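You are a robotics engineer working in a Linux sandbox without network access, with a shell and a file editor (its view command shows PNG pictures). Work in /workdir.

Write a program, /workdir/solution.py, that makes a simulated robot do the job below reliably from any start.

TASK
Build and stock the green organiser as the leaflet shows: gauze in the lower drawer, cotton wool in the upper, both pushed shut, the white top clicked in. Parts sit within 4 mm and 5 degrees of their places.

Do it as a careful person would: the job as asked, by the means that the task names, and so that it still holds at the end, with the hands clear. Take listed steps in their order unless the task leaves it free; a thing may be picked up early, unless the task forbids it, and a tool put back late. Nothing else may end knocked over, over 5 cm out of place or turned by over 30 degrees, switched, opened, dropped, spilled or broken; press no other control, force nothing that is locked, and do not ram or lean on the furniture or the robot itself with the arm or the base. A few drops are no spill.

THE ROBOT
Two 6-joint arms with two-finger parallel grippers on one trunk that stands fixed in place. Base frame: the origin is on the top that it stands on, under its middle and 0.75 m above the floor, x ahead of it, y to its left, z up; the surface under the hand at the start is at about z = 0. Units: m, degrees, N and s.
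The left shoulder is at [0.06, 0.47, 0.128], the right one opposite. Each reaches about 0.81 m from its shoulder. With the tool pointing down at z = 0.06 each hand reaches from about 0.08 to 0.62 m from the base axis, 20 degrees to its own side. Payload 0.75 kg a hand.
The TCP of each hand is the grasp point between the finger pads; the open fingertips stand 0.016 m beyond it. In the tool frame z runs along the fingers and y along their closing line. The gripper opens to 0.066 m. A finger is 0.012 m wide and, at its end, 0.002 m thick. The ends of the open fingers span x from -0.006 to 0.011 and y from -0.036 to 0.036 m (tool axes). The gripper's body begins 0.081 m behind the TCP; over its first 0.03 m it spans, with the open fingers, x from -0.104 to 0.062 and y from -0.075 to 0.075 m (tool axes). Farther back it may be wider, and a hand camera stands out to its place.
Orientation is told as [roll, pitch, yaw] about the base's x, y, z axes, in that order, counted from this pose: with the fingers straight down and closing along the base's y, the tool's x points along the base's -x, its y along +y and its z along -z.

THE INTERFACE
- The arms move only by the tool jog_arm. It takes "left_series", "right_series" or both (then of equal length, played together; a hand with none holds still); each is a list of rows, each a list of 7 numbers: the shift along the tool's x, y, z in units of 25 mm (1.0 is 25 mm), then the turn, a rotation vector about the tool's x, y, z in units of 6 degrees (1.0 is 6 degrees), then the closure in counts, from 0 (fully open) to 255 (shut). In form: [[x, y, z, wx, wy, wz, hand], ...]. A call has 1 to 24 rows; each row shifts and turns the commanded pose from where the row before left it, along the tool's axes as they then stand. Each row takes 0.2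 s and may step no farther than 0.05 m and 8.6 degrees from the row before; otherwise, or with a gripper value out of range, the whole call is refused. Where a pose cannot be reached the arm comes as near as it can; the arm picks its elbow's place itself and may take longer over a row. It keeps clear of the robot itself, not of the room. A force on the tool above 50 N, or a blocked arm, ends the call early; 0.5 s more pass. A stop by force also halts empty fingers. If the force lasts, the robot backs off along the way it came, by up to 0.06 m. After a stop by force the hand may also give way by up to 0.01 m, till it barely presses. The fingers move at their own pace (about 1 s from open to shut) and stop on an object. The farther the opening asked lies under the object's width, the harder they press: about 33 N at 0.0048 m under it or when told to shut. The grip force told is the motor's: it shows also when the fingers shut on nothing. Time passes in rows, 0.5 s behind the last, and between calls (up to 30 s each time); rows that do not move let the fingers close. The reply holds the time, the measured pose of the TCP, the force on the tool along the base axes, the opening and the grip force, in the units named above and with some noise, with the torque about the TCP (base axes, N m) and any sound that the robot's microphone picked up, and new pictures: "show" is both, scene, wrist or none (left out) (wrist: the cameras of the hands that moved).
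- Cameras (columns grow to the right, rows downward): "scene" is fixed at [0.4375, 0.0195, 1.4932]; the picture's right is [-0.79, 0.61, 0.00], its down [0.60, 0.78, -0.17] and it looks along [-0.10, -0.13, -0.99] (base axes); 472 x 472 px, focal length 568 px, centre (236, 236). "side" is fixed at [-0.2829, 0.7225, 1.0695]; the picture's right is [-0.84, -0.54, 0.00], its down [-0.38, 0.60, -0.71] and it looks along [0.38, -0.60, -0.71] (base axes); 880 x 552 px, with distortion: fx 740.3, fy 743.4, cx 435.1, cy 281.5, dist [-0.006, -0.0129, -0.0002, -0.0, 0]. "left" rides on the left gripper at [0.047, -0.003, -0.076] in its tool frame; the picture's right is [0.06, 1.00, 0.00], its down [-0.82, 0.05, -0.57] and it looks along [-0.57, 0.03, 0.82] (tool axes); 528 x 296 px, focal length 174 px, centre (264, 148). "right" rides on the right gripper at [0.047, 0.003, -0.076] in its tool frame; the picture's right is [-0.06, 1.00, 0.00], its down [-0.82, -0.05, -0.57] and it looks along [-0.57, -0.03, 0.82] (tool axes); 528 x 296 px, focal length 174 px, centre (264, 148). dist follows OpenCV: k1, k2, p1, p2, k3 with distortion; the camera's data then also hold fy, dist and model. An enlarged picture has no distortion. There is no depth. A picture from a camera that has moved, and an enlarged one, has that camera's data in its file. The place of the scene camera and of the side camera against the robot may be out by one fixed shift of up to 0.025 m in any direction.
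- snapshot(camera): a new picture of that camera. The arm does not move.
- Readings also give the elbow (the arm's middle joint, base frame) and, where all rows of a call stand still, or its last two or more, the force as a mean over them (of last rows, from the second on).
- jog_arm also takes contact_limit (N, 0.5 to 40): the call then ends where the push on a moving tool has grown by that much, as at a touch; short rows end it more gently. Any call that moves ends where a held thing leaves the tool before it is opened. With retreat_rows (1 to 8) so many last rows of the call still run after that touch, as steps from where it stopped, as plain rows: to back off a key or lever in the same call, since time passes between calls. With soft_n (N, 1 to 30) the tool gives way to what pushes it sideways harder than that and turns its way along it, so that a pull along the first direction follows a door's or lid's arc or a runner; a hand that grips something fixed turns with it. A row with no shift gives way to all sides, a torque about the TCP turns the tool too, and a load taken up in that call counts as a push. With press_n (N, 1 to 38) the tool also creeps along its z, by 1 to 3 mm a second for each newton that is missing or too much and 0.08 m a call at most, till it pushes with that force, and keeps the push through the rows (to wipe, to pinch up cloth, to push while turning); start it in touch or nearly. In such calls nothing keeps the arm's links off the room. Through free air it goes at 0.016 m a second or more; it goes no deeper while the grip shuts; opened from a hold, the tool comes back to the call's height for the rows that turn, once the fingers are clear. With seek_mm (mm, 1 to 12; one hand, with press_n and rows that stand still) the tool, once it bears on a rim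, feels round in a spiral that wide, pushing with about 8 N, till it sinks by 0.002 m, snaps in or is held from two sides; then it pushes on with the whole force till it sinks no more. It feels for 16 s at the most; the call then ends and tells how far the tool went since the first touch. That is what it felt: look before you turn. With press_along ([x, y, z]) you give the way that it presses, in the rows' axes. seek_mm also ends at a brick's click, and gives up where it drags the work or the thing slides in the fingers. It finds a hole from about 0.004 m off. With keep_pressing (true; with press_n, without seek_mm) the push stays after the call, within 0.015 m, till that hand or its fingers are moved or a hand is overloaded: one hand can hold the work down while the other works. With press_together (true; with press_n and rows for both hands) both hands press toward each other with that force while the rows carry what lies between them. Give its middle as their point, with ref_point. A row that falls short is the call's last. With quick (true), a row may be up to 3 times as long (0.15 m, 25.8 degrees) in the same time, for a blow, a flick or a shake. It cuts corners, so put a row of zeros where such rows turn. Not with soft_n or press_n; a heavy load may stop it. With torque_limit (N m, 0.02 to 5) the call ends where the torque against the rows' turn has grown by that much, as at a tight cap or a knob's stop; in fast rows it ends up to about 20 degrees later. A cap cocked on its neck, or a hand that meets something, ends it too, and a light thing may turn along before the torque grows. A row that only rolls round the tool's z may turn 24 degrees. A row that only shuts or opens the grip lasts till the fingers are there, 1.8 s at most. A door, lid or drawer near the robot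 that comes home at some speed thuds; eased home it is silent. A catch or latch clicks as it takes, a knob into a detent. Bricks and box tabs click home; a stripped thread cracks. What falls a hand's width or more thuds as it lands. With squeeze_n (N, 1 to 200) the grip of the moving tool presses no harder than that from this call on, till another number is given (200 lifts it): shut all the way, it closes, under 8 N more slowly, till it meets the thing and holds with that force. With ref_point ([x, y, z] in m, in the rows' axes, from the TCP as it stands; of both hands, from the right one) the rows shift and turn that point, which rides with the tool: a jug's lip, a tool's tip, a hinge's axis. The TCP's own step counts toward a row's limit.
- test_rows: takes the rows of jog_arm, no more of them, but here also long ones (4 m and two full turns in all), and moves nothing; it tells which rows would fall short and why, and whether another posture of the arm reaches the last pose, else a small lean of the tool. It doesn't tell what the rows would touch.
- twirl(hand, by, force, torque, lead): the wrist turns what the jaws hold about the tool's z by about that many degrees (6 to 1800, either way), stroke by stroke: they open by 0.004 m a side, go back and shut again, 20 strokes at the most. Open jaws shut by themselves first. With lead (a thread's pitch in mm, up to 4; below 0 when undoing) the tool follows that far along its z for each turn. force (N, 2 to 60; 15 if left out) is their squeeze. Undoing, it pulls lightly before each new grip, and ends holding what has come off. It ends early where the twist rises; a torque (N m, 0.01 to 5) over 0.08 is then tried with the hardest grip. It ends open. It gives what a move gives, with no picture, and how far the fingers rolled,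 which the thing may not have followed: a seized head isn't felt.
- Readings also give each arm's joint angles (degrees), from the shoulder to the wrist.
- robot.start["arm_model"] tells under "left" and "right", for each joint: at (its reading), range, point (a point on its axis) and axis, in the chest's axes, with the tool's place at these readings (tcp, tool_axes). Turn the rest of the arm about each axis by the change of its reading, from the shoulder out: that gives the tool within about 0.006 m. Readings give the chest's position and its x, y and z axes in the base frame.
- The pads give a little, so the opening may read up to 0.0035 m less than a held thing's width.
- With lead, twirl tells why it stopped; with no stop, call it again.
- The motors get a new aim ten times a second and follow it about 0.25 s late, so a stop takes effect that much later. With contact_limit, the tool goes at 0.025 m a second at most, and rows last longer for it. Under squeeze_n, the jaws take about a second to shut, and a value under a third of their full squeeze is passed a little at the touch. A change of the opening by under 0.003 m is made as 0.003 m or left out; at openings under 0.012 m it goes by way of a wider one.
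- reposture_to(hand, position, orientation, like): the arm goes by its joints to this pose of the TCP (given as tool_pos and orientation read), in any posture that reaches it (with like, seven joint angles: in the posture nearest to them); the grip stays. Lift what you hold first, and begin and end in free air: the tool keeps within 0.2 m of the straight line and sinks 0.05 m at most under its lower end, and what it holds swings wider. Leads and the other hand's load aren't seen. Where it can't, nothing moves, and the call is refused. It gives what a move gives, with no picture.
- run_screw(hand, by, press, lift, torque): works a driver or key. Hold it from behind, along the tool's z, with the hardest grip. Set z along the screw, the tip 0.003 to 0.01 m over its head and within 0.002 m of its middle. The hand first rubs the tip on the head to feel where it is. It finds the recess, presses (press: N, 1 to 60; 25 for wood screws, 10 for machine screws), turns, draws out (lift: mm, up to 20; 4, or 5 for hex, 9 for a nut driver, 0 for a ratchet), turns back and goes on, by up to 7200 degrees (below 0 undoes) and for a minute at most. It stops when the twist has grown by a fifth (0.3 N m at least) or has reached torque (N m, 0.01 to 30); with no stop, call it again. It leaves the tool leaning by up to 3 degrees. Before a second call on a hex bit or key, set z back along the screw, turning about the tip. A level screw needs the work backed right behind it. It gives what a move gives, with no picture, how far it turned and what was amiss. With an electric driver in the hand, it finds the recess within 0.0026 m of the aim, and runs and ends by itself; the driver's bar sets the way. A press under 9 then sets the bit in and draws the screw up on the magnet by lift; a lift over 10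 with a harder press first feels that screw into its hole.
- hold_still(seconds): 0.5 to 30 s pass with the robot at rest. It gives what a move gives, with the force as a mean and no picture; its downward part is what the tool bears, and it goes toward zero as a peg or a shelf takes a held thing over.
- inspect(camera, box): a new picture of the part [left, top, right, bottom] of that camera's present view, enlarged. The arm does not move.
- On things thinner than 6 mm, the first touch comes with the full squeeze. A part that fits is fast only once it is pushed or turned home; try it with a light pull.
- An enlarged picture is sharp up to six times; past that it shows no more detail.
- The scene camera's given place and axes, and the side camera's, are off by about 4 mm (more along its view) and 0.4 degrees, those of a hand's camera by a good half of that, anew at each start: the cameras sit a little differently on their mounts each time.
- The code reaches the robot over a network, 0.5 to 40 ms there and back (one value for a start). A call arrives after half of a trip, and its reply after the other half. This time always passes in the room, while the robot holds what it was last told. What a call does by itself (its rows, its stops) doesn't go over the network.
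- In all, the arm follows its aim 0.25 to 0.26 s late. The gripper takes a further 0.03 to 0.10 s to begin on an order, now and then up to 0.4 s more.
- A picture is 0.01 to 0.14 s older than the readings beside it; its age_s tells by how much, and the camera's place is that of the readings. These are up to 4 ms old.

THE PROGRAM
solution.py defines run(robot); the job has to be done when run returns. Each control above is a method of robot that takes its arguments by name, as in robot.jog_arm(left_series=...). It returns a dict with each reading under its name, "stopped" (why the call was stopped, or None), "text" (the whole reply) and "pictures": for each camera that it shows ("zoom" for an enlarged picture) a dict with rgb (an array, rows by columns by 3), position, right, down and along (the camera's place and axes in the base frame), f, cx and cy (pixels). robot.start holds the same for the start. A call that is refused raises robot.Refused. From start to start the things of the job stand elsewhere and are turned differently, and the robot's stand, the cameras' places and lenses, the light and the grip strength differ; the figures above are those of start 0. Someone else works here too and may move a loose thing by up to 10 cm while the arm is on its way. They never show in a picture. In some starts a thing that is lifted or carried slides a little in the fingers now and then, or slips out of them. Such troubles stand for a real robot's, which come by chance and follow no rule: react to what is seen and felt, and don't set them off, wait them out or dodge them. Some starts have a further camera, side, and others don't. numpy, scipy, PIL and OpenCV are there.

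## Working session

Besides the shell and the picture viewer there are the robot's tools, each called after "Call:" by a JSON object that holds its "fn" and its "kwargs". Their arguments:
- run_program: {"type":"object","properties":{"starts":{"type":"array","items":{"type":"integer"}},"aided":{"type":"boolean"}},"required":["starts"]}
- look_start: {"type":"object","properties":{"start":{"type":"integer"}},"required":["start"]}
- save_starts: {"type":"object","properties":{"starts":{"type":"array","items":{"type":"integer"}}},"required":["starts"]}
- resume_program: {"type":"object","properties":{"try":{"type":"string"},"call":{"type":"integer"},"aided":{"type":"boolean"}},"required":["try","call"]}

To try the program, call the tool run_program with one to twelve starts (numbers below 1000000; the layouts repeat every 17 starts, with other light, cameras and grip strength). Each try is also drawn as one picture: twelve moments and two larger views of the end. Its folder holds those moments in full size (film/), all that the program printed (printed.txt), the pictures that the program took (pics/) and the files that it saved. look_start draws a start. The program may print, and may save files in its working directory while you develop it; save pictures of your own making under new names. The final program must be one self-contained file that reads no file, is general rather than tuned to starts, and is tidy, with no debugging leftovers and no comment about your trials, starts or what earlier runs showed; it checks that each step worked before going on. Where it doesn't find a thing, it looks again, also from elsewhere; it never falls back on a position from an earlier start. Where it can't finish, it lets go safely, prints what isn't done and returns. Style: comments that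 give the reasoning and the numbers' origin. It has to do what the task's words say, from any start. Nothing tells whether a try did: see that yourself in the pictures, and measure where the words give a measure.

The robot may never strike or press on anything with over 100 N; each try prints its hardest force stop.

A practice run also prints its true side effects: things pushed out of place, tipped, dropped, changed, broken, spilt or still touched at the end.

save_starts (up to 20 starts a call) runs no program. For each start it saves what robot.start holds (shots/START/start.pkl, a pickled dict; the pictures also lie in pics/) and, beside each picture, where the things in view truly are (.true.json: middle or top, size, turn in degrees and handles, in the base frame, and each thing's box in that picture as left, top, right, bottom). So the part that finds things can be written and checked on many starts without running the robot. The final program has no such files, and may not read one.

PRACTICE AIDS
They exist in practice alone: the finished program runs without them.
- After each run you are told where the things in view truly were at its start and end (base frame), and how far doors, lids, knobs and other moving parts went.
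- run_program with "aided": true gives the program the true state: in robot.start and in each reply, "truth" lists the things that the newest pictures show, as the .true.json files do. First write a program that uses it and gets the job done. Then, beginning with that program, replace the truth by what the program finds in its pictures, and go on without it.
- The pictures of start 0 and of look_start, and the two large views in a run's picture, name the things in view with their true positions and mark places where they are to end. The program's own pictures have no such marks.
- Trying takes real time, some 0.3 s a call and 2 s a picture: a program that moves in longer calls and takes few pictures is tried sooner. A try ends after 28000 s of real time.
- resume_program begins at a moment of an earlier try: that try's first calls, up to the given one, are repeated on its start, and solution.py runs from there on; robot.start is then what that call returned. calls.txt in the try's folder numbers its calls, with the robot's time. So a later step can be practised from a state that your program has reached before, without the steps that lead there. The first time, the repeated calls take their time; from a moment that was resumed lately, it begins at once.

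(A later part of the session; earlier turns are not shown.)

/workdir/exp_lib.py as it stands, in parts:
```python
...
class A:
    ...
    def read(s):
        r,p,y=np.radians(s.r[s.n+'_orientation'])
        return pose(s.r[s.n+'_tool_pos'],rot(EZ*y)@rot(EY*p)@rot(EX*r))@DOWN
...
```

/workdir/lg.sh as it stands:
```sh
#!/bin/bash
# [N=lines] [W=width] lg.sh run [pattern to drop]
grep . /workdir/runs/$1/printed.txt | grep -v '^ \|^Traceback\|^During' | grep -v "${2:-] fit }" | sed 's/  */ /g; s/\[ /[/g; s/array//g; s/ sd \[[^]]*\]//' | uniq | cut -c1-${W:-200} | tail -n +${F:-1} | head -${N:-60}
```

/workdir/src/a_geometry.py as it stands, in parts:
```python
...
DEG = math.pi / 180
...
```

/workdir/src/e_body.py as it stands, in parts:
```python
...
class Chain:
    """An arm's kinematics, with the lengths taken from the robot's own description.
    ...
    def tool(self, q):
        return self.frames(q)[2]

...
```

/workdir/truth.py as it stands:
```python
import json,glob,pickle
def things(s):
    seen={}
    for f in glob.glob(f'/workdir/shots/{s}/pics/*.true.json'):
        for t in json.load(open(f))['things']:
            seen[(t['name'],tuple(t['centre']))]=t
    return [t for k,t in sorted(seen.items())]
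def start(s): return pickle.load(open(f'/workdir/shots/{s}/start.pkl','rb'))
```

```bash
cd /workdir; N=120 W=230 ./lg.sh 017_start12
```

```text
[0s c0] shell err [-3.22 -0.71 -0.8 0. 0. 0.87] 1.0191651803672217 1.0166666666666666
[0s c0] left [-0.88 0.88 -0.71 4.67 1.65 1.93] [-1.14 -1.89 1.65 -0.01 -0.1 0.04]
[0s c0] right [2.75 0.76 -0.74 -5.54 -1.05 0.51] [0.71 -1.76 -2.89 -0.16 -0.06 -0.03]
[5s c3] examine rack True
[10s c6] examine drawer True
[16s c10] examine drawer2 True
[21s c14] examine gauze True
[25s c18] examine cotton True
[31s c22] examine bottle True
[37s c26] examine top True
[38s c26] plan DrawerJob drawer left cost [0.46] at [-41.73 -2.36 32.23] z [0. 0.34 -0.94] x [-0. -0.94 -0.34] end [-74.35 -100.7 2.2 ] 1.1s
[40s c26] plan SetAside bottle right cost [0.0] at [0. 0. 110.95] z [0. 0. -1.] x [0.87 0.5 0. ] end [48.26 -218.55 0. ] 1.2s
[56s c38] take ('width', 0.0208, 33.2) 15.9s
[73s c46] do DONE SetAside bottle 34.2s
[74s c46] plan DrawerJob drawer left cost [0.46] at [-41.73 -2.36 32.23] z [0. 0.34 -0.94] x [-0. -0.94 -0.34] end [-74.35 -100.7 2.2 ] 1.4s
[91s c59] take ('width', 0.0022, 32.9) 17.2s
[109s c64] __init__ [119.79 -206.74 101.62] 9.3s
[111s c66] measure [-74.5 -165.99 115.52 -0.34 0.2 0.03] cam [0.07 -0.25 -0.06 0.03 -0.26 -0.11] ERR [-2.25 0.87 -1.35] yaw -1.0 tilt 1 z [0.116, 0.158] shell [0.408, -0.106, 0.049] -104.0 1.5s
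[115s c69] measure [-77.27 -164.94 29.7 -0.04 0.84 0.01] cam [0.01 -0.78 -2.23 -0.05 -0.5 -0.06] ERR [-2.68 1.35 -0.85] yaw 0.0 tilt 1 z [0.028, 0.07] shell [0.408, -0.106, 0.049] -104.0 1.7s
[119s c72] measure [-76.96 -154.28 4.67 -0.16 0.29 0.08] cam [-0.2 -1.11 -2.23 -0.12 -0.54 -0.08] ERR [-2.79 0.85 -1.35] yaw 0.1 tilt 0 z [0.003, 0.044] shell [0.408, -0.106, 0.049] -104.0 1.8s
[123s c75] hover (([-0.35, -0.05, -0.59]), ([-0.11, 0.91, 0.4 ])) 7.4s
[126s c78] measure [-76.04 -138.01 1.61 -0.02 0.04 -0.32] cam [-0.91 -1.84 -2.14 -0.18 -0.47 -0.09] ERR [-1.61 0.08 -1.49] yaw 0.7 tilt 0 z [0.001, 0.041] shell [0.408, -0.106, 0.049] -103.0 1.7s
[133s c83] measure [-73.13 -101.55 1.58 1.6 -0.39 0.33] cam [-0.02 0.82 -2.21 -0.76 -0.11 -0.47] ERR [0.61 -0.42 -0.7 ] yaw 0.3 tilt 2 z [-0.002, 0.042] shell [0.408, -0.107, 0.049] -103.0 1.6s
[147s c90] __init__ [91.89 -181.01 243.09] 4.6s
[148s c92] measure [-73.66 -99.33 1.57 1.16 0.07 -0.15] cam [0.93 -0.37 -2.23 -0.32 0.07 -0.58] ERR [0.17 1.99 -0.65] yaw -0.1 tilt 2 z [-0.002, 0.042] shell [0.408, -0.107, 0.049] -103.0 1.5s
[150s c94] reach_for left cost [0.51] z [0.68 -0.12 -0.72] width 0.0 17.7s
[159s c98] measure [-76.01 -5.35 3.21 0.73 -0.22 -0.2 ] cam [-2.2 -0.15 -1.3 -0.39 0.14 -0.53] ERR [-0.19 -3.86 0.07] yaw -0.2 tilt 0 z [0.001, 0.041] shell [0.409, -0.107, 0.049] -104.0 1.4s
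[173s c104] __init__ [64.67 -89.07 176.79] 5.3s
[175s c106] measure [-75.96 -4.4 12.87 1.37 0.23 0.31] cam [0.81 -0.16 -2.62 -0.41 -0.14 -0.49] ERR [0.07 -3.11 9.84] yaw 0.3 tilt 0 z [0.001, 0.041] shell [0.409, -0.107, 0.049] -104.0 1.7s
[177s c108] reach_for left cost [0.39] z [0.68 -0.12 -0.72] width 0.0 18.7s
[182s c112] measure [-74.46 -4.83 1.99 -3.47 0.02 0.18] cam [1. -0.27 -2.37 -0.43 -0.14 -0.5 ] ERR [0.54 -2.11 -0.76] yaw 0.2 tilt 0 z [0.001, 0.041] shell [0.411, -0.108, 0.049] -104.0 1.6s
[186s c113] __init__ [64.53 -94.16 178.32] 1.9s
[189s c115] measure [-74.49 -4.25 2.04 -3.15 0.26 0.33] cam [0.94 -0.4 -2.69 -0.44 -0.16 -0.45] ERR [0.6 -1.63 -0.74] yaw 0.3 tilt 0 z [0.001, 0.041] shell [0.411, -0.108, 0.049] -104.0 3.0s
[190s c116] reach_for left cost [0.4] z [0.68 -0.12 -0.72] width 0.0 8.7s
[196s c120] measure [-76.72 -0.73 1.94 1.82 -0.94 -1.12] cam [0.61 -0.33 -2.05 -0.4 -0.17 -0.47] ERR [-1.86 -0.37 -1.36] yaw -1.1 tilt 0 z [0.001, 0.041] shell [0.417, -0.109, 0.049] -105.0 1.8s
[217s c131] __init__ [-241.57 -108. 164.16] 10.0s
drawer: the drawer is not where it should be
[240s c143] __init__ [80.4 -108.75 197.72] 6.8s
[242s c145] measure [-76.19 -3.66 6.68 1.14 0.39 0.34] cam [0.96 -0.44 -2.45 -0.39 -0.09 -0.43] ERR [-0.7 -3.13 3.55] yaw 0.3 tilt 0 z [0.001, 0.041] shell [0.417, -0.109, 0.049] -105.0 1.6s
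[243s c146] reach_for left cost [0.44] z [0.68 -0.12 -0.72] width 0.0 23.7s
[247s c150] measure [-75.19 -1.69 2.47 -1.26 0.62 0.13] cam [0.78 -0.52 -2.35 -0.34 -0.11 -0.49] ERR [0.66 0.47 -0.48] yaw 0.1 tilt 0 z [0.001, 0.041] shell [0.422, -0.11, 0.049] -107.0 1.6s
[247s c150] do DONE DrawerJob drawer [1.04 0.59 2.68] 210.6s
[248s c150] plan StockJob gauze left cost [14.49] at [1.45 8. 22.17] z [-0.09 -0.5 -0.86] x [-0.05 0.87 -0.5 ] end [-74.35 -1.3 78. ] 0.9s
[275s c169] take ('width', 0.0502, 4.0) 26.3s
[288s c173] __init__ [112.41 9.51 319.45] 7.9s
[289s c175] measure [-74.06 -2.7 111.43 0.46 0.43 179.99] cam [2.19 1.5 -2.22 -0.53 -0.27 -0.65] ERR [-0.06 0.47 -1.45] yaw -0.0 tilt 0 z [0.112, 0.134] shell [0.422, -0.11, 0.049] -107.0 1.1s
[292s c178] measure [-73.52 -0.61 108.3 -0.85 -0.11 179.99] cam [1.78 1.44 -2.5 -0.55 -0.26 -0.68] ERR [-0.03 0.33 -1.64] yaw -0.0 tilt 1 z [0.109, 0.13] shell [0.422, -0.11, 0.049] -107.0 1.1s
[293s c180] measure [-73.49 -0.58 107.83 0.98 0.09 -179.94] cam [1.9 1.5 -2.53 -0.53 -0.22 -0.66] ERR [-0.01 0.37 -1.12] yaw 0.1 tilt 1 z [0.109, 0.13] shell [0.422, -0.11, 0.049] -107.0 1.5s
[295s c182] measure [-73.46 -0.66 107.84 1.01 0.09 -179.95] cam [1.93 1.51 -2.59 -0.56 -0.23 -0.7 ] ERR [0.02 0.29 -1.11] yaw 0.0 tilt 1 z [0.109, 0.13] shell [0.422, -0.11, 0.049] -107.0 1.5s
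[296s c184] measure [-73.44 -0.63 107.87 0.99 0.11 -179.97] cam [1.89 1.54 -2.56 -0.56 -0.23 -0.68] ERR [0.04 0.31 -1.08] yaw 0.0 tilt 1 z [0.109, 0.13] shell [0.422, -0.11, 0.049] -107.0 1.5s
[296s c184] hover (([0.68, 0.64, 4.02]), ([0.96, 0.69, 4.68])) 7.0s
[303s c190] measure [-73.6 -1.93 4.66 -0.53 -0.21 0.42] cam [1.94 1.43 -2. -0.48 -0.13 -0.61] ERR [-0.34 0.05 -1.26] yaw 0.4 tilt 0 z [0.004, 0.024] shell [0.422, -0.109, 0.049] -107.0 1.6s
[303s c190] do DONE StockJob gauze [1.16 0.83 1.26] 55.3s
[303s c190] plan DrawerJob drawer2 left cost [1.0] at [-41.73 -50.96 31.75] z [0. 0. -1.] x [-0. -1. 0.] end [-74.35 -60.7 46. ] 0.4s
[316s c201] take ('width', 0.0016, 33.1) 13.0s
[331s c206] __init__ [121.65 -180.55 163.39] 8.8s
[332s c208] measure [-77.3 -161.73 113.3 -0.03 0.62 -0.86] cam [0.91 0.39 -1.57 -0.33 -0.22 -0.19] ERR [-0.63 1.41 -0.65] yaw -0.9 tilt 1 z [0.113, 0.154] shell [0.422, -0.109, 0.049] -107.0 1.3s
[336s c211] measure [-81.19 -162.95 69.26 0.32 0.65 -0.28] cam [0.65 -0.28 -2.07 -0.36 -0.12 -0.22] ERR [-2.91 1.58 -0.57] yaw -0.3 tilt 1 z [0.069, 0.11] shell [0.422, -0.109, 0.049] -107.0 1.7s
[339s c214] measure [-74.71 -151.93 50.7 0.15 0.09 -0.13] cam [0.45 -0.12 -2.1 -0.36 -0.06 -0.22] ERR [-3.42 1.34 -1.47] yaw -0.1 tilt 0 z [0.051, 0.091] shell [0.422, -0.109, 0.049] -107.0 1.8s
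[344s c219] hover (([-0.24, -0.52, 1.01]), ([0.39, 0.8 , 1.44])) 8.4s
[349s c222] measure [-76.05 -137.49 46.12 0.1 -0.23 -0.65] cam [0.3 -0.31 -2.29 -0.23 0.02 -0.31] ERR [-3.35 0.91 -1.14] yaw -0.7 tilt 0 z [0.046, 0.086] shell [0.423, -0.11, 0.049] -106.0 1.7s
[357s c227] measure [-73.68 -60.86 45.95 0.3 -0.23 0.52] cam [0.62 1.93 -2.08 -0.48 0.1 -0.47] ERR [-0.32 1.06 -1.33] yaw -0.5 tilt 0 z [0.046, 0.086] shell [0.423, -0.111, 0.049] -106.0 1.6s
[374s c236] __init__ [-195.84 -105.92 194.08] 7.2s
[375s c238] measure [-73.16 -60.62 47.15 -0.11 -0.1 0.44] cam [-0.98 -0.85 0.84 0.59 0.02 0.32] ERR [0.24 1.45 -0.06] yaw -0.6 tilt 0 z [0.046, 0.086] shell [0.423, -0.111, 0.049] -106.0 1.7s
[377s c239] reach_for right cost [0.39] z [0.68 -0.12 -0.72] width 0.0 20.2s
[385s c243] measure [-70.2 -8.2 51.26 0.18 0.71 0.43] cam [-3.35 -0.19 1.7 0.6 0.35 0.33] ERR [4.43 -6.35 4.09] yaw 0.4 tilt 0 z [0.046, 0.086] shell [0.423, -0.111, 0.049] -106.0 1.9s
[387s c243] plan DrawerJob drawer2 right cost [1.78] at [41.73 -34.28 31.87] z [0. 0.17 -0.98] x [-0. -0.98 -0.17] end [-74.35 -60.7 46. ] 1.9s
drawer2: the drawer2 is not where it was
[399s c249] plan DrawerJob drawer2 right cost [1.78] at [41.73 -34.28 31.87] z [0. 0.17 -0.98] x [-0. -0.98 -0.17] end [-74.35 -60.7 46. ] 1.9s
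drawer2: the drawer2 is not where it was
[403s c254] SETBACK drawer2 enough
[405s c254] plan StockJob cotton left cost [12.11] at [0. 8. 23.7] z [-0. -0.5 -0.87] x [-0. 0.87 -0.5 ] end [-74.35 -1.3 72. ] 1.3s
[418s c267] take ('width', 0.0429, 3.2) 13.4s
[442s c275] __init__ [115.27 -39.78 325.29] 12.6s
[443s c277] measure [-71.7 -2.92 111.11 0.28 -0.61 -178.41] cam [0.53 2.37 -2.56 -0.62 -0.33 -0.38] ERR [1.61 -2.27 0.96] yaw 1.6 tilt 1 z [0.108, 0.136] shell [0.423, -0.111, 0.049] -106.0 1.6s
[447s c281] measure [-73.79 0.87 106.8 -2.01 -0.96 179.49] cam [0.16 2.52 -2.65 -0.65 -0.45 -0.41] ERR [1.05 -1.23 -0.44] yaw 0.5 tilt 2 z [0.104, 0.133] shell [0.423, -0.111, 0.049] -106.0 1.0s
[449s c283] measure [-73.66 0.97 106.94 -2.38 -0.93 179.51] cam [-0.03 2.66 -2.57 -0.67 -0.45 -0.34] ERR [1.13 -1.12 -0.29] yaw 0.5 tilt 2 z [0.104, 0.133] shell [0.423, -0.111, 0.049] -106.0 1.8s
[451s c285] measure [-73.77 1.44 106.59 -2.5 -1.47 179.31] cam [-0.12 2.7 -2.61 -0.67 -0.45 -0.31] ERR [1. -0.71 -0.65] yaw 0.3 tilt 2 z [0.104, 0.133] shell [0.423, -0.111, 0.049] -106.0 2.2s
[453s c287] measure [-73.76 1.09 106.63 -2.84 -1.08 179.43] cam [0.03 2.53 -2.54 -0.65 -0.44 -0.36] ERR [0.97 -1.02 -0.61] yaw 0.4 tilt 2 z [0.104, 0.133] shell [0.423, -0.111, 0.049] -106.0 2.2s
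[453s c287] hover (([-0.64, 1.92, 1.69]), ([1.11, 2.67, 4.48])) 10.0s
[460s c293] measure [-74.81 -3.36 52.47 -1.45 -0.07 -2. ] cam [0.5 2.15 -2.52 -0.62 -0.39 -0.42] ERR [0.4 -1.95 2.19] yaw -1.0 tilt 0 z [0.049, 0.074] shell [0.423, -0.111, 0.049] -106.0 1.5s
[460s c293] do DONE StockJob cotton [2.34 2.96 6.14] 56.3s
[460s c293] plan BottleJob bottle right cost [0.36] at [-1.57 0.91 110.72] z [0.22 -0.13 -0.97] x [0.84 -0.48 0.26] end [81.56 46.86 1.2 ] 0.6s
[475s c304] take ('width', 0.0205, 33.0) 14.7s
[493s c309] __init__ [-97.94 -4.15 261.05] 7.5s
[495s c311] measure [79.5 47.4 116.68 -0.13 -0.86 119.34] cam [2.36 0.15 0.66 0.09 0.19 0.05] ERR [0.68 -0.12 -0.93] yaw 33.3 tilt 1 z [0.118, 0.23] shell [0.423, -0.111, 0.049] -106.0 1.8s
[499s c314] measure [80.18 47.28 72.4 -0.06 -0.54 119.61] cam [2.66 -0.48 0.02 0.36 0.43 0.06] ERR [0.32 0.64 -1.06] yaw 32.6 tilt 0 z [0.073, 0.185] shell [0.423, -0.111, 0.049] -106.0 1.8s
[502s c316] hover (([-0.74, -0.52, 0.56]), ([-0.52, 0.28, 0.56])) 7.3s
[508s c319] measure [80.04 46.72 8.33 0.75 0. 119.81] cam [2.38 0.16 0.21 0.29 0.3 0.06] ERR [0. -0.15 -2.35] yaw 32.8 tilt 1 z [0.008, 0.121] shell [0.423, -0.111, 0.049] -106.0 1.7s
[517s c329] measure [78.64 47.51 1.82 0.61 -0.09 119.93] cam [2.19 -0.15 0.18 0.4 0.24 0.02] ERR [-0.32 -0.05 -0.99] yaw 31.9 tilt 0 z [0.001, 0.113] shell [0.423, -0.111, 0.049] -106.0 1.1s
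[517s c329] do DONE BottleJob bottle [2.97 0.66 0.39] 56.9s
[518s c329] plan TopJob top right cost [1.73] at [1.79 0. 22.24] z [-0.31 0. -0.95] x [0.95 0. -0.31] end [-74.35 0. 94.6 ] 1.4s
[532s c341] take ('width', 0.0026, 33.4) 14.5s
[560s c350] __init__ [-28.33 -186.86 232.98] 15.7s
[562s c352] measure [-77.51 -1.1 103.91 -1.27 -0.6 0.7 ] cam [-1.14 0.33 0.51 0.19 -0.3 -0.27] ERR [-0.52 0.78 -1.74] yaw 0.7 tilt 1 z [0.104, 0.124] shell [0.423, -0.111, 0.049] -106.0 1.7s
[566s c356] measure [-74.96 -0.83 99.44 0.34 -0.18 -0.27] cam [-0.31 0.16 0.78 0.45 -0.25 -0.24] ERR [-0.74 0. -2.29] yaw -0.3 tilt 0 z [0.101, 0.119] shell [0.423, -0.111, 0.049] -106.0 1.7s
[569s c358] measure [-74.99 -0.82 99.32 0.32 -0.23 -0.27] cam [-0.29 0.17 0.81 0.61 -0.3 -0.26] ERR [-0.77 0.02 -2.42] yaw -0.3 tilt 0 z [0.101, 0.119] shell [0.423, -0.111, 0.049] -106.0 2.7s
[572s c360] measure [-75. -0.82 99.32 0.33 -0.21 -0.26] cam [-0.27 0.13 0.83 0.65 -0.33 -0.27] ERR [-0.78 0.01 -2.42] yaw -0.3 tilt 0 z [0.101, 0.119] shell [0.423, -0.111, 0.049] -106.0 2.8s
[574s c362] measure [-75.03 -0.82 99.31 0.33 -0.17 -0.26] cam [-0.31 0.14 0.89 0.64 -0.33 -0.27] ERR [-0.81 0.02 -2.43] yaw -0.3 tilt 0 z [0.101, 0.119] shell [0.423, -0.111, 0.049] -106.0 2.7s
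[574s c362] hover (([-1.08, -1.13, -4.42]), ([-0.35, -0.63, -3.31])) 12.7s
[578s c365] measure [-74.96 -0.21 97.49 0.2 0.1 -0.23] cam [-0.65 0.29 0.65 0.54 -0.16 -0.16] ERR [-0.42 -0.31 -2.28] yaw -0.2 tilt 0 z [0.099, 0.116] shell [0.423, -0.111, 0.049] -106.0 1.7s
[583s c370] measure [-74.19 0.35 91.69 0.15 -0.55 -0.22] cam [-0.32 -0.07 -0.17 0.34 0.04 -0.05] ERR [0.27 0.27 -2.19] yaw -0.2 tilt 0 z [0.094, 0.11] shell [0.423, -0.111, 0.049] -106.0 1.7s
[597s c377] __init__ [-43.51 -213.63 224.5 ] 4.8s
[599s c379] measure [-74.37 0.38 91.48 -0.04 -0.55 -0.22] cam [-0.8 0.98 0.87 0.22 0.32 0.01] ERR [0.08 0.33 -2.41] yaw -0.2 tilt 0 z [0.094, 0.11] shell [0.423, -0.111, 0.049] -106.0 1.8s
[601s c381] reach_for right cost [0.78] z [0.22 0.26 -0.94] width 0.0 18.4s
[607s c383] SOUND heard: snap
[612s c386] measure [-72.71 -0.08 92.99 0.41 0.9 0.25] cam [-1.47 -0.25 1.83 1. -0.01 0.06] ERR [1.71 0.76 0.12] yaw -0.7 tilt 0 z [0.093, 0.109] shell [0.415, -0.116, 0.049] -106.0 1.9s
[635s c392] __init__ [-110.48 -197.85 215.32] 4.4s
top: the shell is not where it should be
[640s c395] __init__ [-110.57 -197.88 215.32] 1.0s
top: the shell is not where it should be
[646s c398] __init__ [-110.57 -197.88 215.32] 1.0s
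top: the shell is not where it should be
[648s c400] SETBACK top enough
[648s c400] end
```

```bash
cd /workdir && N=60 W=230 ./lg.sh 017_start13
```

```text
[0s c0] shell err [-1.7 1.49 -0.44 0. 0. 0.55] 1.0737439095244674 1.0666666666666667
[0s c0] left [0.11 -0.05 0.14 0.87 0.19 3.78] [2.03 1.1 1.3 0.1 -0.25 -0.05]
[0s c0] right [1.01 0.18 -0.1 -1.84 -1.42 -1.22] [-2.99 -0.56 -0.1 -0.24 -0.14 -0.11]
[4s c3] examine rack True
[12s c7] examine drawer True
[18s c11] examine drawer2 True
[25s c15] examine gauze True
[30s c19] examine cotton True
[34s c23] examine bottle True
[41s c27] examine top True
[42s c27] plan DrawerJob drawer left cost [0.61] at [-43.97 -36.19 34. ] z [0. 0.17 -0.98] x [-0. -0.98 -0.17] end [-74.35 -80.7 2.2 ] 1.2s
[54s c37] take ('width', 0.0019, 33.1) 12.5s
[72s c43] __init__ [88.85 -273.9 150.42] 11.6s
[73s c45] measure [-74.65 -166.81 115.4 -0.14 0.38 -0.59] cam [0.06 -0.41 -0.18 -0.15 -0.12 -0.08] ERR [0.57 1.54 -0.14] yaw -0.6 tilt 1 z [0.117, 0.16] shell [0.408, -0.037, 0.047] -76.0 1.5s
[78s c48] measure [-77.33 -166.07 25.55 -0.11 0.56 0.09] cam [1.25 -0.83 0.78 -0.06 -0.11 -0.15] ERR [-1.68 0.15 -0.62] yaw 0.1 tilt 1 z [0.021, 0.064] shell [0.408, -0.037, 0.047] -76.0 1.9s
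[82s c51] measure [-73.64 -154.55 5.53 -0.19 0.12 0.33] cam [1.3 -0.84 1.17 -0.11 -0.14 -0.19] ERR [-1.01 -0.07 -0.1 ] yaw 0.3 tilt 0 z [0.0, 0.043] shell [0.408, -0.037, 0.047] -76.0 1.9s
[84s c52] hover (([-0.15, -0.64, -0.2 ]), ([0.31, 0.62, 0.08])) 6.4s
[88s c55] measure [-74.52 -145.51 1.7 -0.05 0.02 -0.41] cam [1.42 -1.52 1.72 -0.12 -0.22 -0.21] ERR [-2.31 0.37 -1.23] yaw -0.4 tilt 0 z [-0.003, 0.039] shell [0.408, -0.037, 0.047] -76.0 1.9s
[93s c58] measure [-73.07 -155.22 5.27 0.22 -0.03 0.64] cam [1.47 -1.27 1.36 -0.14 -0.25 -0.26] ERR [-1.13 0.28 -0.43] yaw -0.4 tilt 0 z [0.0, 0.042] shell [0.408, -0.037, 0.047] -76.0 2.0s
[98s c62] hover (([0.52, -0.61, -0.4 ]), ([0.78, 0.45, -0.11])) 5.0s
[102s c65] measure [-73.99 -146.72 1.97 -0.09 -0.22 -0.65] cam [1.38 -1.45 1.75 -0.09 -0.26 -0.28] ERR [-1.61 0.06 -0.94] yaw 0.4 tilt 0 z [-0.003, 0.039] shell [0.408, -0.037, 0.047] -76.0 2.0s
[107s c68] measure [-72.29 -155.27 5.69 0.36 -0.17 0.43] cam [1.47 -1.26 1.41 -0.17 -0.26 -0.28] ERR [-1.34 0.41 -1. ] yaw -0.6 tilt 0 z [0.0, 0.043] shell [0.408, -0.037, 0.047] -76.0 1.9s
[110s c71] hover (([-0.79, -1.04, 0.18]), ([-0.21, 0.88, 0.49])) 3.7s
[115s c74] measure [-74.02 -145.07 2.35 0.3 0.02 -0.51] cam [1.43 -0.77 0.88 -0.22 -0.13 -0.16] ERR [-0.81 0.47 -0.58] yaw -0.5 tilt 0 z [-0.004, 0.039] shell [0.408, -0.037, 0.047] -76.0 2.0s
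[119s c77] measure [-72.29 -154.5 6.96 0.34 -0.5 0.99] cam [1.51 -1.26 1.51 -0.27 -0.15 -0.15] ERR [-1.65 0.27 -0.62] yaw -0.0 tilt 1 z [0.001, 0.045] shell [0.408, -0.037, 0.047] -76.0 2.0s
[121s c78] hover (([0.41, -0.72, -0.23]), ([0.5 , -0.59, 0.05])) 2.0s
[125s c81] measure [-74.74 -137.33 1.88 -0.14 0.14 -0.05] cam [1.44 -1.58 1.74 -0.2 -0.24 -0.26] ERR [-1.72 -0.28 -1.03] yaw -0.1 tilt 0 z [-0.003, 0.039] shell [0.408, -0.037, 0.047] -76.0 1.9s
[132s c86] measure [-73.29 -79.84 1.31 1.98 0.05 0.43] cam [0.78 -0.88 0.69 -0.27 -0.26 -0.34] ERR [-0.58 1.02 -0.89] yaw 0.4 tilt 2 z [-0.007, 0.041] shell [0.408, -0.037, 0.047] -76.0 1.9s
[150s c95] __init__ [-254.44 -116.52 140.55] 7.3s
[152s c97] measure [-72.28 -81.34 2.18 0.52 -0.09 0.11] cam [-0.64 1.56 0.39 0.27 0.21 0.03] ERR [0.41 -0.06 0.22] yaw 0.1 tilt 2 z [-0.007, 0.041] shell [0.408, -0.037, 0.047] -76.0 1.3s
[153s c98] reach_for right cost [0.47] z [0.58 0.1 -0.81] width 0.0 20.7s
[160s c102] measure [-73.34 -2.34 1.82 -1.28 0.16 0.38] cam [-0.38 0.74 0.23 0.33 -0.02 -0.03] ERR [-0.32 -0.18 -0.96] yaw 0.4 tilt 0 z [-0.003, 0.039] shell [0.408, -0.037, 0.047] -76.0 1.7s
[184s c112] __init__ [-51.09 -105.79 209.88] 9.0s
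[187s c114] measure [-73.34 -4.91 10.37 -0.04 0.08 0.23] cam [0.72 -0.01 0.34 -0.09 0.17 -0.22] ERR [-0.36 -3.4 8.07] yaw 0.2 tilt 0 z [-0.003, 0.039] shell [0.408, -0.037, 0.047] -76.0 2.1s
[188s c115] reach_for left cost [0.4] z [0.68 0.12 -0.72] width 0.0 27.8s
[193s c119] measure [-75.28 -4.52 7.92 1.48 -0.3 -0.07] cam [0.7 0.08 0.16 -0.12 0.18 -0.21] ERR [-2.62 -3.54 5.27] yaw -0.1 tilt 0 z [-0.003, 0.039] shell [0.408, -0.037, 0.047] -76.0 2.1s
[196s c119] plan DrawerJob drawer left cost [1.4] at [-43.97 -21.47 33.88] z [0. 0. -1.] x [-0. -1. 0.] end [-74.35 -100.7 2.2 ] 3.3s
[222s c133] take ('width', 0.0068, 33.2) 26.0s
[246s c140] __init__ [116.38 -124.58 169.25] 14.2s
drawer: the shell is not where it should be
[253s c143] __init__ [115.17 -125.38 168.75] 1.7s
drawer: the shell is not where it should be
[262s c146] __init__ [115.5 -125.28 168.57] 1.5s
drawer: the shell is not where it should be
[266s c148] SETBACK drawer enough
[266s c148] CRASH Setback('enough') [('run', 1965), ('main', 2015), ('g', 1955), ('do', 1620), ('roll_call', 2008)]
[266s c148] end
```

View /workdir/runs/017_start12/film.png

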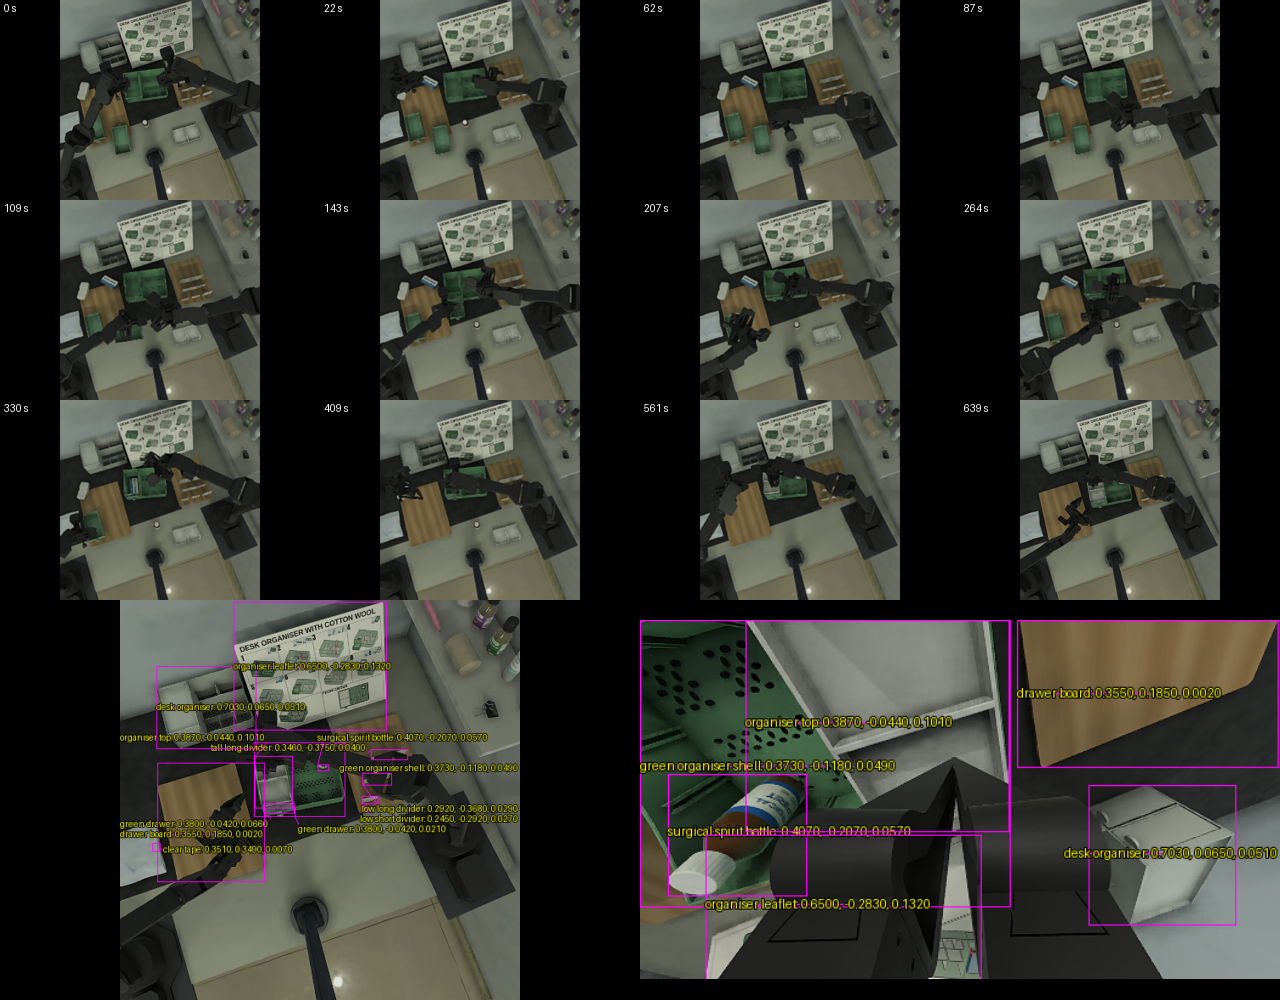

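View /workdir/runs/017_start13/film.png

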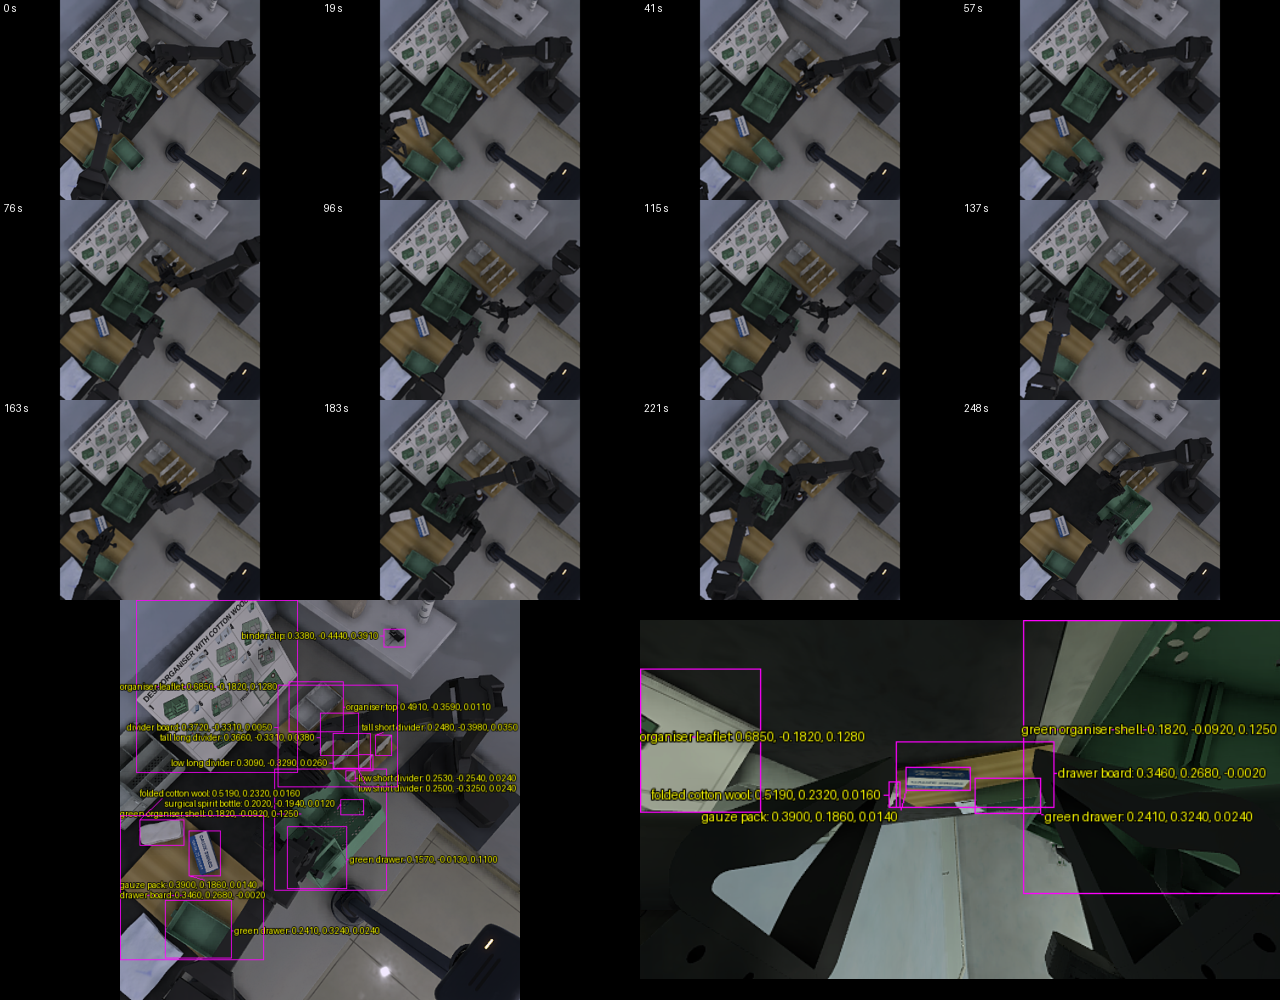

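```bash
cd /workdir && grep -A14 -E '^--- (382|383|384|387|388|389) ' runs/017_start12/replies.txt | grep -v 'elbow\|chest\|torque\|grip_force\|gripper_width\|left_' | cut -c1-200 | head -70; cat > mv.py <<'E'
exec(open('dev.py').read())
import truth
run=sys.argv[1];st=truth.start(int(run.split('start')[1])%17)
ch={n:Chain(st['arm_model'][n],np.array(st['chest position'])) for n in('left','right')}
for m in pickle.load(open(f'runs/{run}/moves.pkl','rb')):
    if int(sys.argv[2])<=m['call']<=int(sys.argv[3]):
        c=ch[m['arm']];P=lambda q:c.tool(q)[:3,3]*1e3
        print(m['call'],m['arm'][0],len(m['path']),'want',P(m['path'][-1])-P(m['q0']),'miss',P(m['q1'])-P(m['path'][-1]),'aim-q',(m['aim']-m['q1'])/DEG,'dq',(m['path'][-1]-m['q0'])/DEG,'F',m['force'])
E
python3 mv.py 017_start13 46 84
```

```text
--- 382 jog_arm [('right_series', 4)]
time: 608.4
right_tool_pos: [0.4695, -0.0535, 0.1185]
right_orientation: [-17.8, 10.2, 179.8]
right_ft_force: [1.7, 1.2, 4.9]
--
--- 383 jog_arm [('right_series', 12), ('press_n', 30), ('press_along', [-0.25179694203512953, 0.24268938845158305, 0.9368565315536602])]
time: 611.3
right_tool_pos: [0.479, -0.0445, 0.1115]
right_orientation: [-21.9, 14.1, 178.0]
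right_ft_force: [8.1, 6.4, 35.5]
right_mean force: [5.28, 4.32, 23.14]
--
--- 384 jog_arm [('right_series', 6)]
time: 613.0
right_tool_pos: [0.4614, -0.0558, 0.1137]
right_orientation: [-14.4, 5.6, -178.8]
right_ft_force: [-10.7, -10.5, 0.9]
--
--- 387 jog_arm [('right_series', 5)]
time: 616.0
right_tool_pos: [0.45, -0.0602, 0.1168]
right_orientation: [-10.1, 0.5, -177.2]
right_ft_force: [-14.0, -14.3, -4.4]
--
--- 388 jog_arm [('right_series', 21)]
time: 620.7
right_tool_pos: [0.4335, -0.059, 0.1158]
right_orientation: [3.9, -9.0, 80.1]
right_ft_force: [10.3, 6.7, 9.9]
--
--- 389 jog_arm [('right_series', 21)]
time: 625.5
right_tool_pos: [0.4111, -0.0432, 0.1323]
right_orientation: [9.0, 7.6, -22.0]
right_ft_force: [-0.2, -0.3, -5.6]
46 l 5 want [  1.66   0.13 -94.24] miss [-0.22  0.79 -2.07] aim-q [-0.01  0.3   0.4  -0.22 -0.29  0.05] dq [  0.18   4.9   11.01   0.86 -16.    -3.53] F [-0.7, -1.3, 4.1]
49 l 3 want [ 13.06   0.48 -21.04] miss [ 0.2  -0.42 -0.53] aim-q [-0.12  0.2   0.64  0.08 -0.38  0.24] dq [ 1.56  1.76  1.52  0.55 -4.03  0.71] F [-0.8, -1.5, 4.9]
52 l 1 want [ 0.09 -0.24  0.27] miss [-0.08  0.02 -0.06] aim-q [-0.24 -0.29 -0.   -0.18 -0.09  0.05] dq [-0.18  0.    0.    0.49  0.   -0.69] F [-0.9, 4.5, -1.7]
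53 l 6 want [18.43  6.05 -3.98] miss [-8.81 -2.46 -0.25] aim-q [ 1.07 -0.27  0.38 -0.06 -0.25  0.55] dq [ 2.53  0.01  0.81 -0.11 -1.32  3.09] F [-3.0, -7.5, 2.8]
56 l 2 want [-9.57 -3.27  4.31] miss [-0.81 -1.11 -0.9 ] aim-q [-0.1  -0.27 -0.62 -0.3   0.64  0.01] dq [-1.45 -0.04 -0.81  0.33  1.34 -2.95] F [-1.3, 5.2, -3.9]
59 l 1 want [1.25 0.99 0.27] miss [0.51 0.02 0.31] aim-q [-0.12 -0.22 -0.06 -0.37  0.2   0.26] dq [0.   0.   0.   0.44 0.25 0.  ] F [-1.7, 7.2, -2.7]
60 l 1 want [-0.81 -0.08 -0.16] miss [0.81 0.28 0.16] aim-q [-0.13 -0.29  0.   -0.57 -0.1   0.17] dq [ 0.    0.    0.   -0.27  0.    0.  ] F [-0.6, 7.5, -2.4]
61 l 1 want [-0.79 -0.08 -0.15] miss [ 0.09 -0.01 -0.16] aim-q [-0.18 -0.36  0.12 -0.27 -0.16 -0.2 ] dq [ 0.    0.    0.   -0.26  0.    0.13] F [-0.4, 4.7, -0.9]
62 l 1 want [0. 0. 0.] miss [-0.  -0.5 -0. ] aim-q [-0.1  -0.34  0.09 -0.35 -0.02 -0.18] dq [ 0.    0.    0.    0.    0.   -0.51] F [1.2, -4.0, -0.4]
63 l 6 want [18.34  6.19 -3.37] miss [-10.22  -2.4   -0.28] aim-q [ 1.23 -0.78  0.25 -0.13 -0.15  0.59] dq [ 2.64 -0.13  0.88 -0.42 -1.37  3.09] F [-0.4, -12.1, 0.4]
66 l 2 want [-8.29 -3.28  3.41] miss [-1.   -1.3   0.18] aim-q [-0.21  0.28 -0.28  0.01  0.23 -0.2 ] dq [-1.41  0.16 -0.91  0.65  1.36 -2.77] F [-2.2, 12.0, 0.0]
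69 l 1 want [0.66 1.72 0.19] miss [0.09 0.02 0.37] aim-q [-0.16 -0.2  -0.05 -0.23  0.22  0.09] dq [0.   0.   0.   0.27 0.47 0.  ] F [-1.3, 3.8, -1.9]
70 l 1 want [-0.37 -0.04 -0.07] miss [-0.73 -0.36 -0.14] aim-q [-0.11 -0.33  0.07 -0.12 -0.01 -0.12] dq [ 0.    0.    0.   -0.12  0.    0.  ] F [-1.2, 3.8, -1.4]
71 l 1 want [0.64 0.06 0.12] miss [ 0.16 -0.07  0.09] aim-q [-0.13 -0.35  0.13 -0.23 -0.14  0.2 ] dq [ 0.    0.    0.    0.21  0.   -0.19] F [-1.5, 4.3, -1.3]
72 l 6 want [18.78  6.07 -3.92] miss [-8.46 -1.78 -0.5 ] aim-q [ 1.12 -1.02  0.54 -0.35 -0.56  0.95] dq [ 2.71 -0.1   0.95 -0.43 -1.58  3.66] F [-1.1, -9.1, -0.5]
75 l 3 want [-10.41  -4.07   4.46] miss [ 0.3  -1.29  0.68] aim-q [-0.37 -0.95 -0.16  0.08  0.17 -0.16] dq [-1.57 -0.09 -0.76  0.33  1.13 -3.08] F [0.1, 0.9, -5.9]
78 l 1 want [ 0.46  1.92 -0.15] miss [-0.42  0.2  -0.19] aim-q [ 0.06 -0.23 -0.13 -0.35  0.31  0.08] dq [ 0.21  0.    0.   -0.33  0.45  1.07] F [0.5, 2.3, -2.4]
79 l 6 want [18.73  5.36 -4.21] miss [-0.84 -0.02 -0.31] aim-q [ 0.1   0.26  0.56 -0.23 -0.33  0.18] dq [ 2.52  0.12  0.69 -0.05 -1.36  2.34] F [0.3, -1.8, 3.6]
82 l 8 want [58.85 14.82  0.26] miss [-0.26  0.29  0.61] aim-q [ 0.01  0.38 -0.38 -0.19 -0.37  0.2 ] dq [ 7.55  0.56 -1.01  0.16 -1.01  7.36] F [-3.8, 10.1, 0.2]
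84 l 3 want [-6.02 -1.31 34.45] miss [-0.55 -0.79 -1.46] aim-q [-0.11 -1.19 -0.29 -0.34  0.23  0.28] dq [-0.76 -2.95 -2.3  -0.48  5.28  0.38] F [0.4, -2.2, -6.6]
```

```bash
cd /workdir && grep -E 'c(98|106|243|102|114|119)\] fit' runs/017_start12/printed.txt | sed 's/  */ /g' | cut -c1-180; echo; grep -E 'c(102|114|119|55|58)\] fit' runs/017_start13/printed.txt | sed 's/  */ /g' | cut -c1-180
```

```text
[ 158s c98] fit 044 shell: match 0.76 sup 861 d [-0.29 1.57 0.22 -0.02 0.04 -0.42] sd [0.1 0.17 0.21 0.06 0.07 0.06] 0.2s
[ 158s c98] fit 045 shell: match 0.56 sup 71 d [ 0.4 -2.34 1.18 -0.07 -0.05 -0.02] sd [0.34 0.47 0.49 0.33 0.14 0.27] 0.1s
[ 158s c98] fit 046 drawer: match 0.56 sup 58 d [-0.24 0.26 0.12 -1.19 -0.45 -0.29] sd [0.93 0.67 1. 0.3 0.6 0.22] 0.0s
[ 158s c98] fit 047 drawer*: match 0.41 sup 112 d [ 5.53 -4.98 5.53 -2.84 -0.18 -0.22] sd [0.61 0.49 0.66 0.19 0.32 0.17] 0.2s
[ 158s c98] fit 048 drawer: match 0.61 sup 22 d [ 0.23 0.7 -0.98 0.79 -0.22 -0.89] sd [0.77 0.65 2.01 1.31 0.77 0.61] 0.0s
[ 159s c98] fit 049 drawer*: match 0.77 sup 50 d [-1.69 -4.12 1.03 0.73 -0.22 -0.2 ] sd [0.75 0.52 1.15 0.9 0.36 0.55] 0.1s
[ 174s c106] fit 050 shell: match 0.69 sup 501 d [-0.81 3.07 0.62 -0.07 0.46 0.47] sd [0.1 0.09 0.16 0.07 0.07 0.08] 0.1s
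[ 175s c106] fit 051 shell*: match 0.69 sup 502 d [-0.81 3.07 0.62 -0.07 0.46 0.47] sd [0.1 0.09 0.16 0.07 0.07 0.07] 0.6s
[ 175s c106] fit 052 shell: match 0.70 sup 296 d [-0.33 1.96 -1.82 0.19 -0.02 -0.26] sd [0.1 0.15 0.15 0.1 0.06 0.06] 0.1s
[ 175s c106] fit 053 drawer: match 0.30 sup 43 d [ 0.57 0.72 -1.3 0.35 -0.69 0.34] sd [0.24 0.29 0.64 0.35 0.38 0.21] 0.0s
[ 175s c106] fit 054 drawer*: match 0.42 sup 78 d [0.08 1.09 9.83 0.64 0.45 0.5 ] sd [0.31 0.24 0.45 0.27 0.34 0.2 ] 0.2s
[ 175s c106] fit 055 drawer: match 0.20 sup 36 d [ 0.15 -0.07 -0.25 -0.18 -0.1 -0.11] sd [0.23 0.16 0.23 0.16 0.25 0.14] 0.0s
[ 384s c243] fit 161 shell: match 0.60 sup 394 d [ 0.03 0.25 -0.08 -0.01 -0.01 -0.05] sd [0.24 0.18 0.18 0.07 0.06 0.04] 0.1s
[ 385s c243] fit 162 shell*: match 0.60 sup 394 d [ 0.03 0.25 -0.08 -0.01 -0.01 -0.05] sd [0.24 0.18 0.18 0.07 0.06 0.04] 0.6s
[ 385s c243] fit 163 shell: match 0.63 sup 365 d [ 0.1 -2.7 0.88 -0.32 -0.09 0. ] sd [0.1 0.23 0.16 0.05 0.06 0.05] 0.1s
[ 385s c243] fit 164 drawer2: match 0.50 sup 98 d [-1.33 -1.67 1.59 0.03 0.3 0.83] sd [0.25 0.45 0.25 0.1 0.22 0.17] 0.0s
[ 385s c243] fit 165 drawer2*: match 0.51 sup 140 d [ 4.23 -7.03 5.36 0.18 0.71 0.43] sd [0.12 0.37 0.2 0.1 0.15 0.08] 0.3s
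[ 385s c243] fit 166 drawer2: match 0.31 sup 46 d [-0.01 -0. -0.03 0.01 -0.08 0.01] sd [0.23 0.18 0.21 0.11 0.15 0.09] 0.0s

[ 87s c55] fit 025 shell: match 0.62 sup 304 d [ 0.13 -0.11 -0.02 0.01 -0.03 0.04] sd [0.35 0.6 0.25 0.11 0.13 0.17] 0.1s
[ 88s c55] fit 026 shell*: match 0.63 sup 304 d [ 0.14 -0.13 -0.01 0.01 -0.03 0.04] sd [0.35 0.6 0.25 0.11 0.13 0.17] 0.6s
[ 88s c55] fit 027 shell: match 0.00 sup 0 d [ 0. 0. 0. -0. 0. 0.] sd [2.19 2.19 1.68 0.35 0.36 0.64] 0.0s
[ 88s c55] fit 028 drawer: match 0.67 sup 156 d [-0.82 0.29 -0.28 0.09 0.13 0.5 ] sd [0.64 0.4 0.45 0.22 0.23 0.29] 0.1s
[ 88s c55] fit 029 drawer*: match 0.67 sup 156 d [-0.82 0.29 -0.28 0.08 0.13 0.5 ] sd [0.65 0.4 0.46 0.22 0.23 0.3 ] 0.3s
[ 88s c55] fit 030 drawer: match 0.74 sup 78 d [ 0.43 -0.08 0.35 0.15 -0.09 -0.08] sd [0.33 0.17 0.39 0.18 0.32 0.14] 0.0s
[ 92s c58] fit 031 shell: match 0.62 sup 298 d [-0.09 0.12 0. 0.02 0.03 0.02] sd [0.36 0.62 0.26 0.11 0.13 0.17] 0.2s
[ 92s c58] fit 032 shell*: match 0.62 sup 298 d [-0.09 0.12 0. 0.02 0.03 0.02] sd [0.37 0.63 0.27 0.11 0.13 0.18] 0.7s
[ 92s c58] fit 033 shell: match 0.00 sup 0 d [ 0. 0. 0. -0. -0. -0.] sd [2.19 2.19 1.68 0.35 0.36 0.65] 0.0s
[ 93s c58] fit 034 drawer: match 0.72 sup 156 d [ 0.45 -0.49 -0.16 -0.19 0.42 -0.19] sd [0.67 0.39 0.46 0.25 0.23 0.33] 0.1s
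[ 93s c58] fit 035 drawer*: match 0.72 sup 156 d [ 0.45 -0.49 -0.16 -0.2 0.42 -0.17] sd [0.68 0.39 0.46 0.25 0.23 0.33] 0.4s
[ 93s c58] fit 036 drawer: match 0.75 sup 78 d [ 0.1 0.1 -0.34 0.04 0.03 -0. ] sd [0.34 0.17 0.39 0.19 0.32 0.15] 0.0s
[ 160s c102] fit 078 shell: match 0.64 sup 399 d [ 0.09 -0.27 -0.34 -0.25 0.04 0.15] sd [0.28 0.14 0.16 0.06 0.06 0.05] 0.1s
[ 160s c102] fit 079 shell*: match 0.64 sup 399 d [ 0.09 -0.27 -0.34 -0.25 0.04 0.15] sd [0.28 0.14 0.16 0.06 0.06 0.05] 0.6s
[ 160s c102] fit 080 shell: match 0.80 sup 86 d [ 0.91 -0.09 -0.4 0.03 0.04 -0.03] sd [0.53 0.67 0.6 0.34 0.26 0.4 ] 0.1s
[ 160s c102] fit 081 drawer: match 0.57 sup 35 d [ 0.08 -0.58 -0.77 -1.7 -1.49 -0.34] sd [2.15 0.45 1.49 0.66 1.35 0.32] 0.0s
[ 160s c102] fit 082 drawer*: match 0.39 sup 100 d [-15.05 -2.64 9.96 -0.43 -0.03 -0.17] sd [0.64 0.22 0.54 0.19 0.32 0.16] 0.2s
[ 160s c102] fit 083 drawer: match 0.86 sup 34 d [ 1.08 -1.11 -0.4 -1.28 0.16 0.38] sd [1.7 1.96 1.76 1.04 0.71 1.05] 0.0s
[ 185s c114] fit 084 shell: match 0.73 sup 780 d [ 0.53 0.2 0.11 -0.01 0.05 0.13] sd [0.06 0.09 0.16 0.05 0.04 0.03] 0.2s
[ 186s c114] fit 085 shell*: match 0.73 sup 781 d [ 0.53 0.2 0.11 -0.01 0.05 0.13] sd [0.06 0.09 0.16 0.05 0.04 0.03] 0.7s
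[ 186s c114] fit 086 shell: match 0.69 sup 261 d [ 0.5 0.44 0.44 -0.2 -0.01 -0.18] sd [0.09 0.14 0.14 0.1 0.06 0.06] 0.1s
[ 186s c114] fit 087 drawer: match 0.49 sup 63 d [-0.42 1.01 -0.32 2.32 -0.22 -0.44] sd [0.31 0.22 0.5 0.24 0.51 0.16] 0.0s
[ 186s c114] fit 088 drawer*: match 0.35 sup 87 d [ 0.52 -0.74 9.92 0.18 1.07 -0.13] sd [0.28 0.2 0.41 0.17 0.49 0.12] 0.2s
[ 186s c114] fit 089 drawer: match 0.68 sup 62 d [ 0.12 0.58 -0.09 -0.36 -0.08 -0.33] sd [0.23 0.28 0.61 0.29 0.31 0.17] 0.0s
[ 187s c114] fit 090 drawer*: match 0.49 sup 89 d [-0.04 -2.97 9.11 1.24 -0.08 -0.15] sd [0.25 0.22 0.36 0.21 0.28 0.16] 0.2s
[ 192s c119] fit 091 shell: match 0.74 sup 811 d [ 0.02 0.03 0.03 -0.01 -0.01 -0. ] sd [0.06 0.08 0.16 0.05 0.04 0.03] 0.2s
[ 192s c119] fit 092 shell*: match 0.74 sup 811 d [ 0.02 0.03 0.03 -0.01 -0.01 -0. ] sd [0.06 0.08 0.16 0.05 0.04 0.03] 0.7s
[ 192s c119] fit 093 shell: match 0.68 sup 291 d [-0.08 0.02 -0.12 -0.02 -0.03 0.01] sd [0.09 0.14 0.14 0.08 0.06 0.05] 0.1s
[ 192s c119] fit 094 drawer: match 0.46 sup 54 d [ 0.46 0.08 -1.58 1.18 0.43 -0.15] sd [0.33 0.26 0.54 0.27 0.54 0.17] 0.0s
[ 193s c119] fit 095 drawer*: match 0.35 sup 85 d [ 1.86 -1.55 9.73 -0.96 0.85 0.28] sd [0.29 0.2 0.41 0.17 0.5 0.12] 0.2s
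[ 193s c119] fit 096 drawer: match 0.51 sup 40 d [ 1.04 1.22 0.18 0.52 -0.18 0.1 ] sd [0.26 0.46 0.87 0.49 0.3 0.18] 0.0s
[ 193s c119] fit 097 drawer*: match 0.44 sup 72 d [-1. -3.46 6.14 1.48 -0.3 -0.07] sd [0.26 0.24 0.44 0.23 0.3 0.18] 0.2s
```

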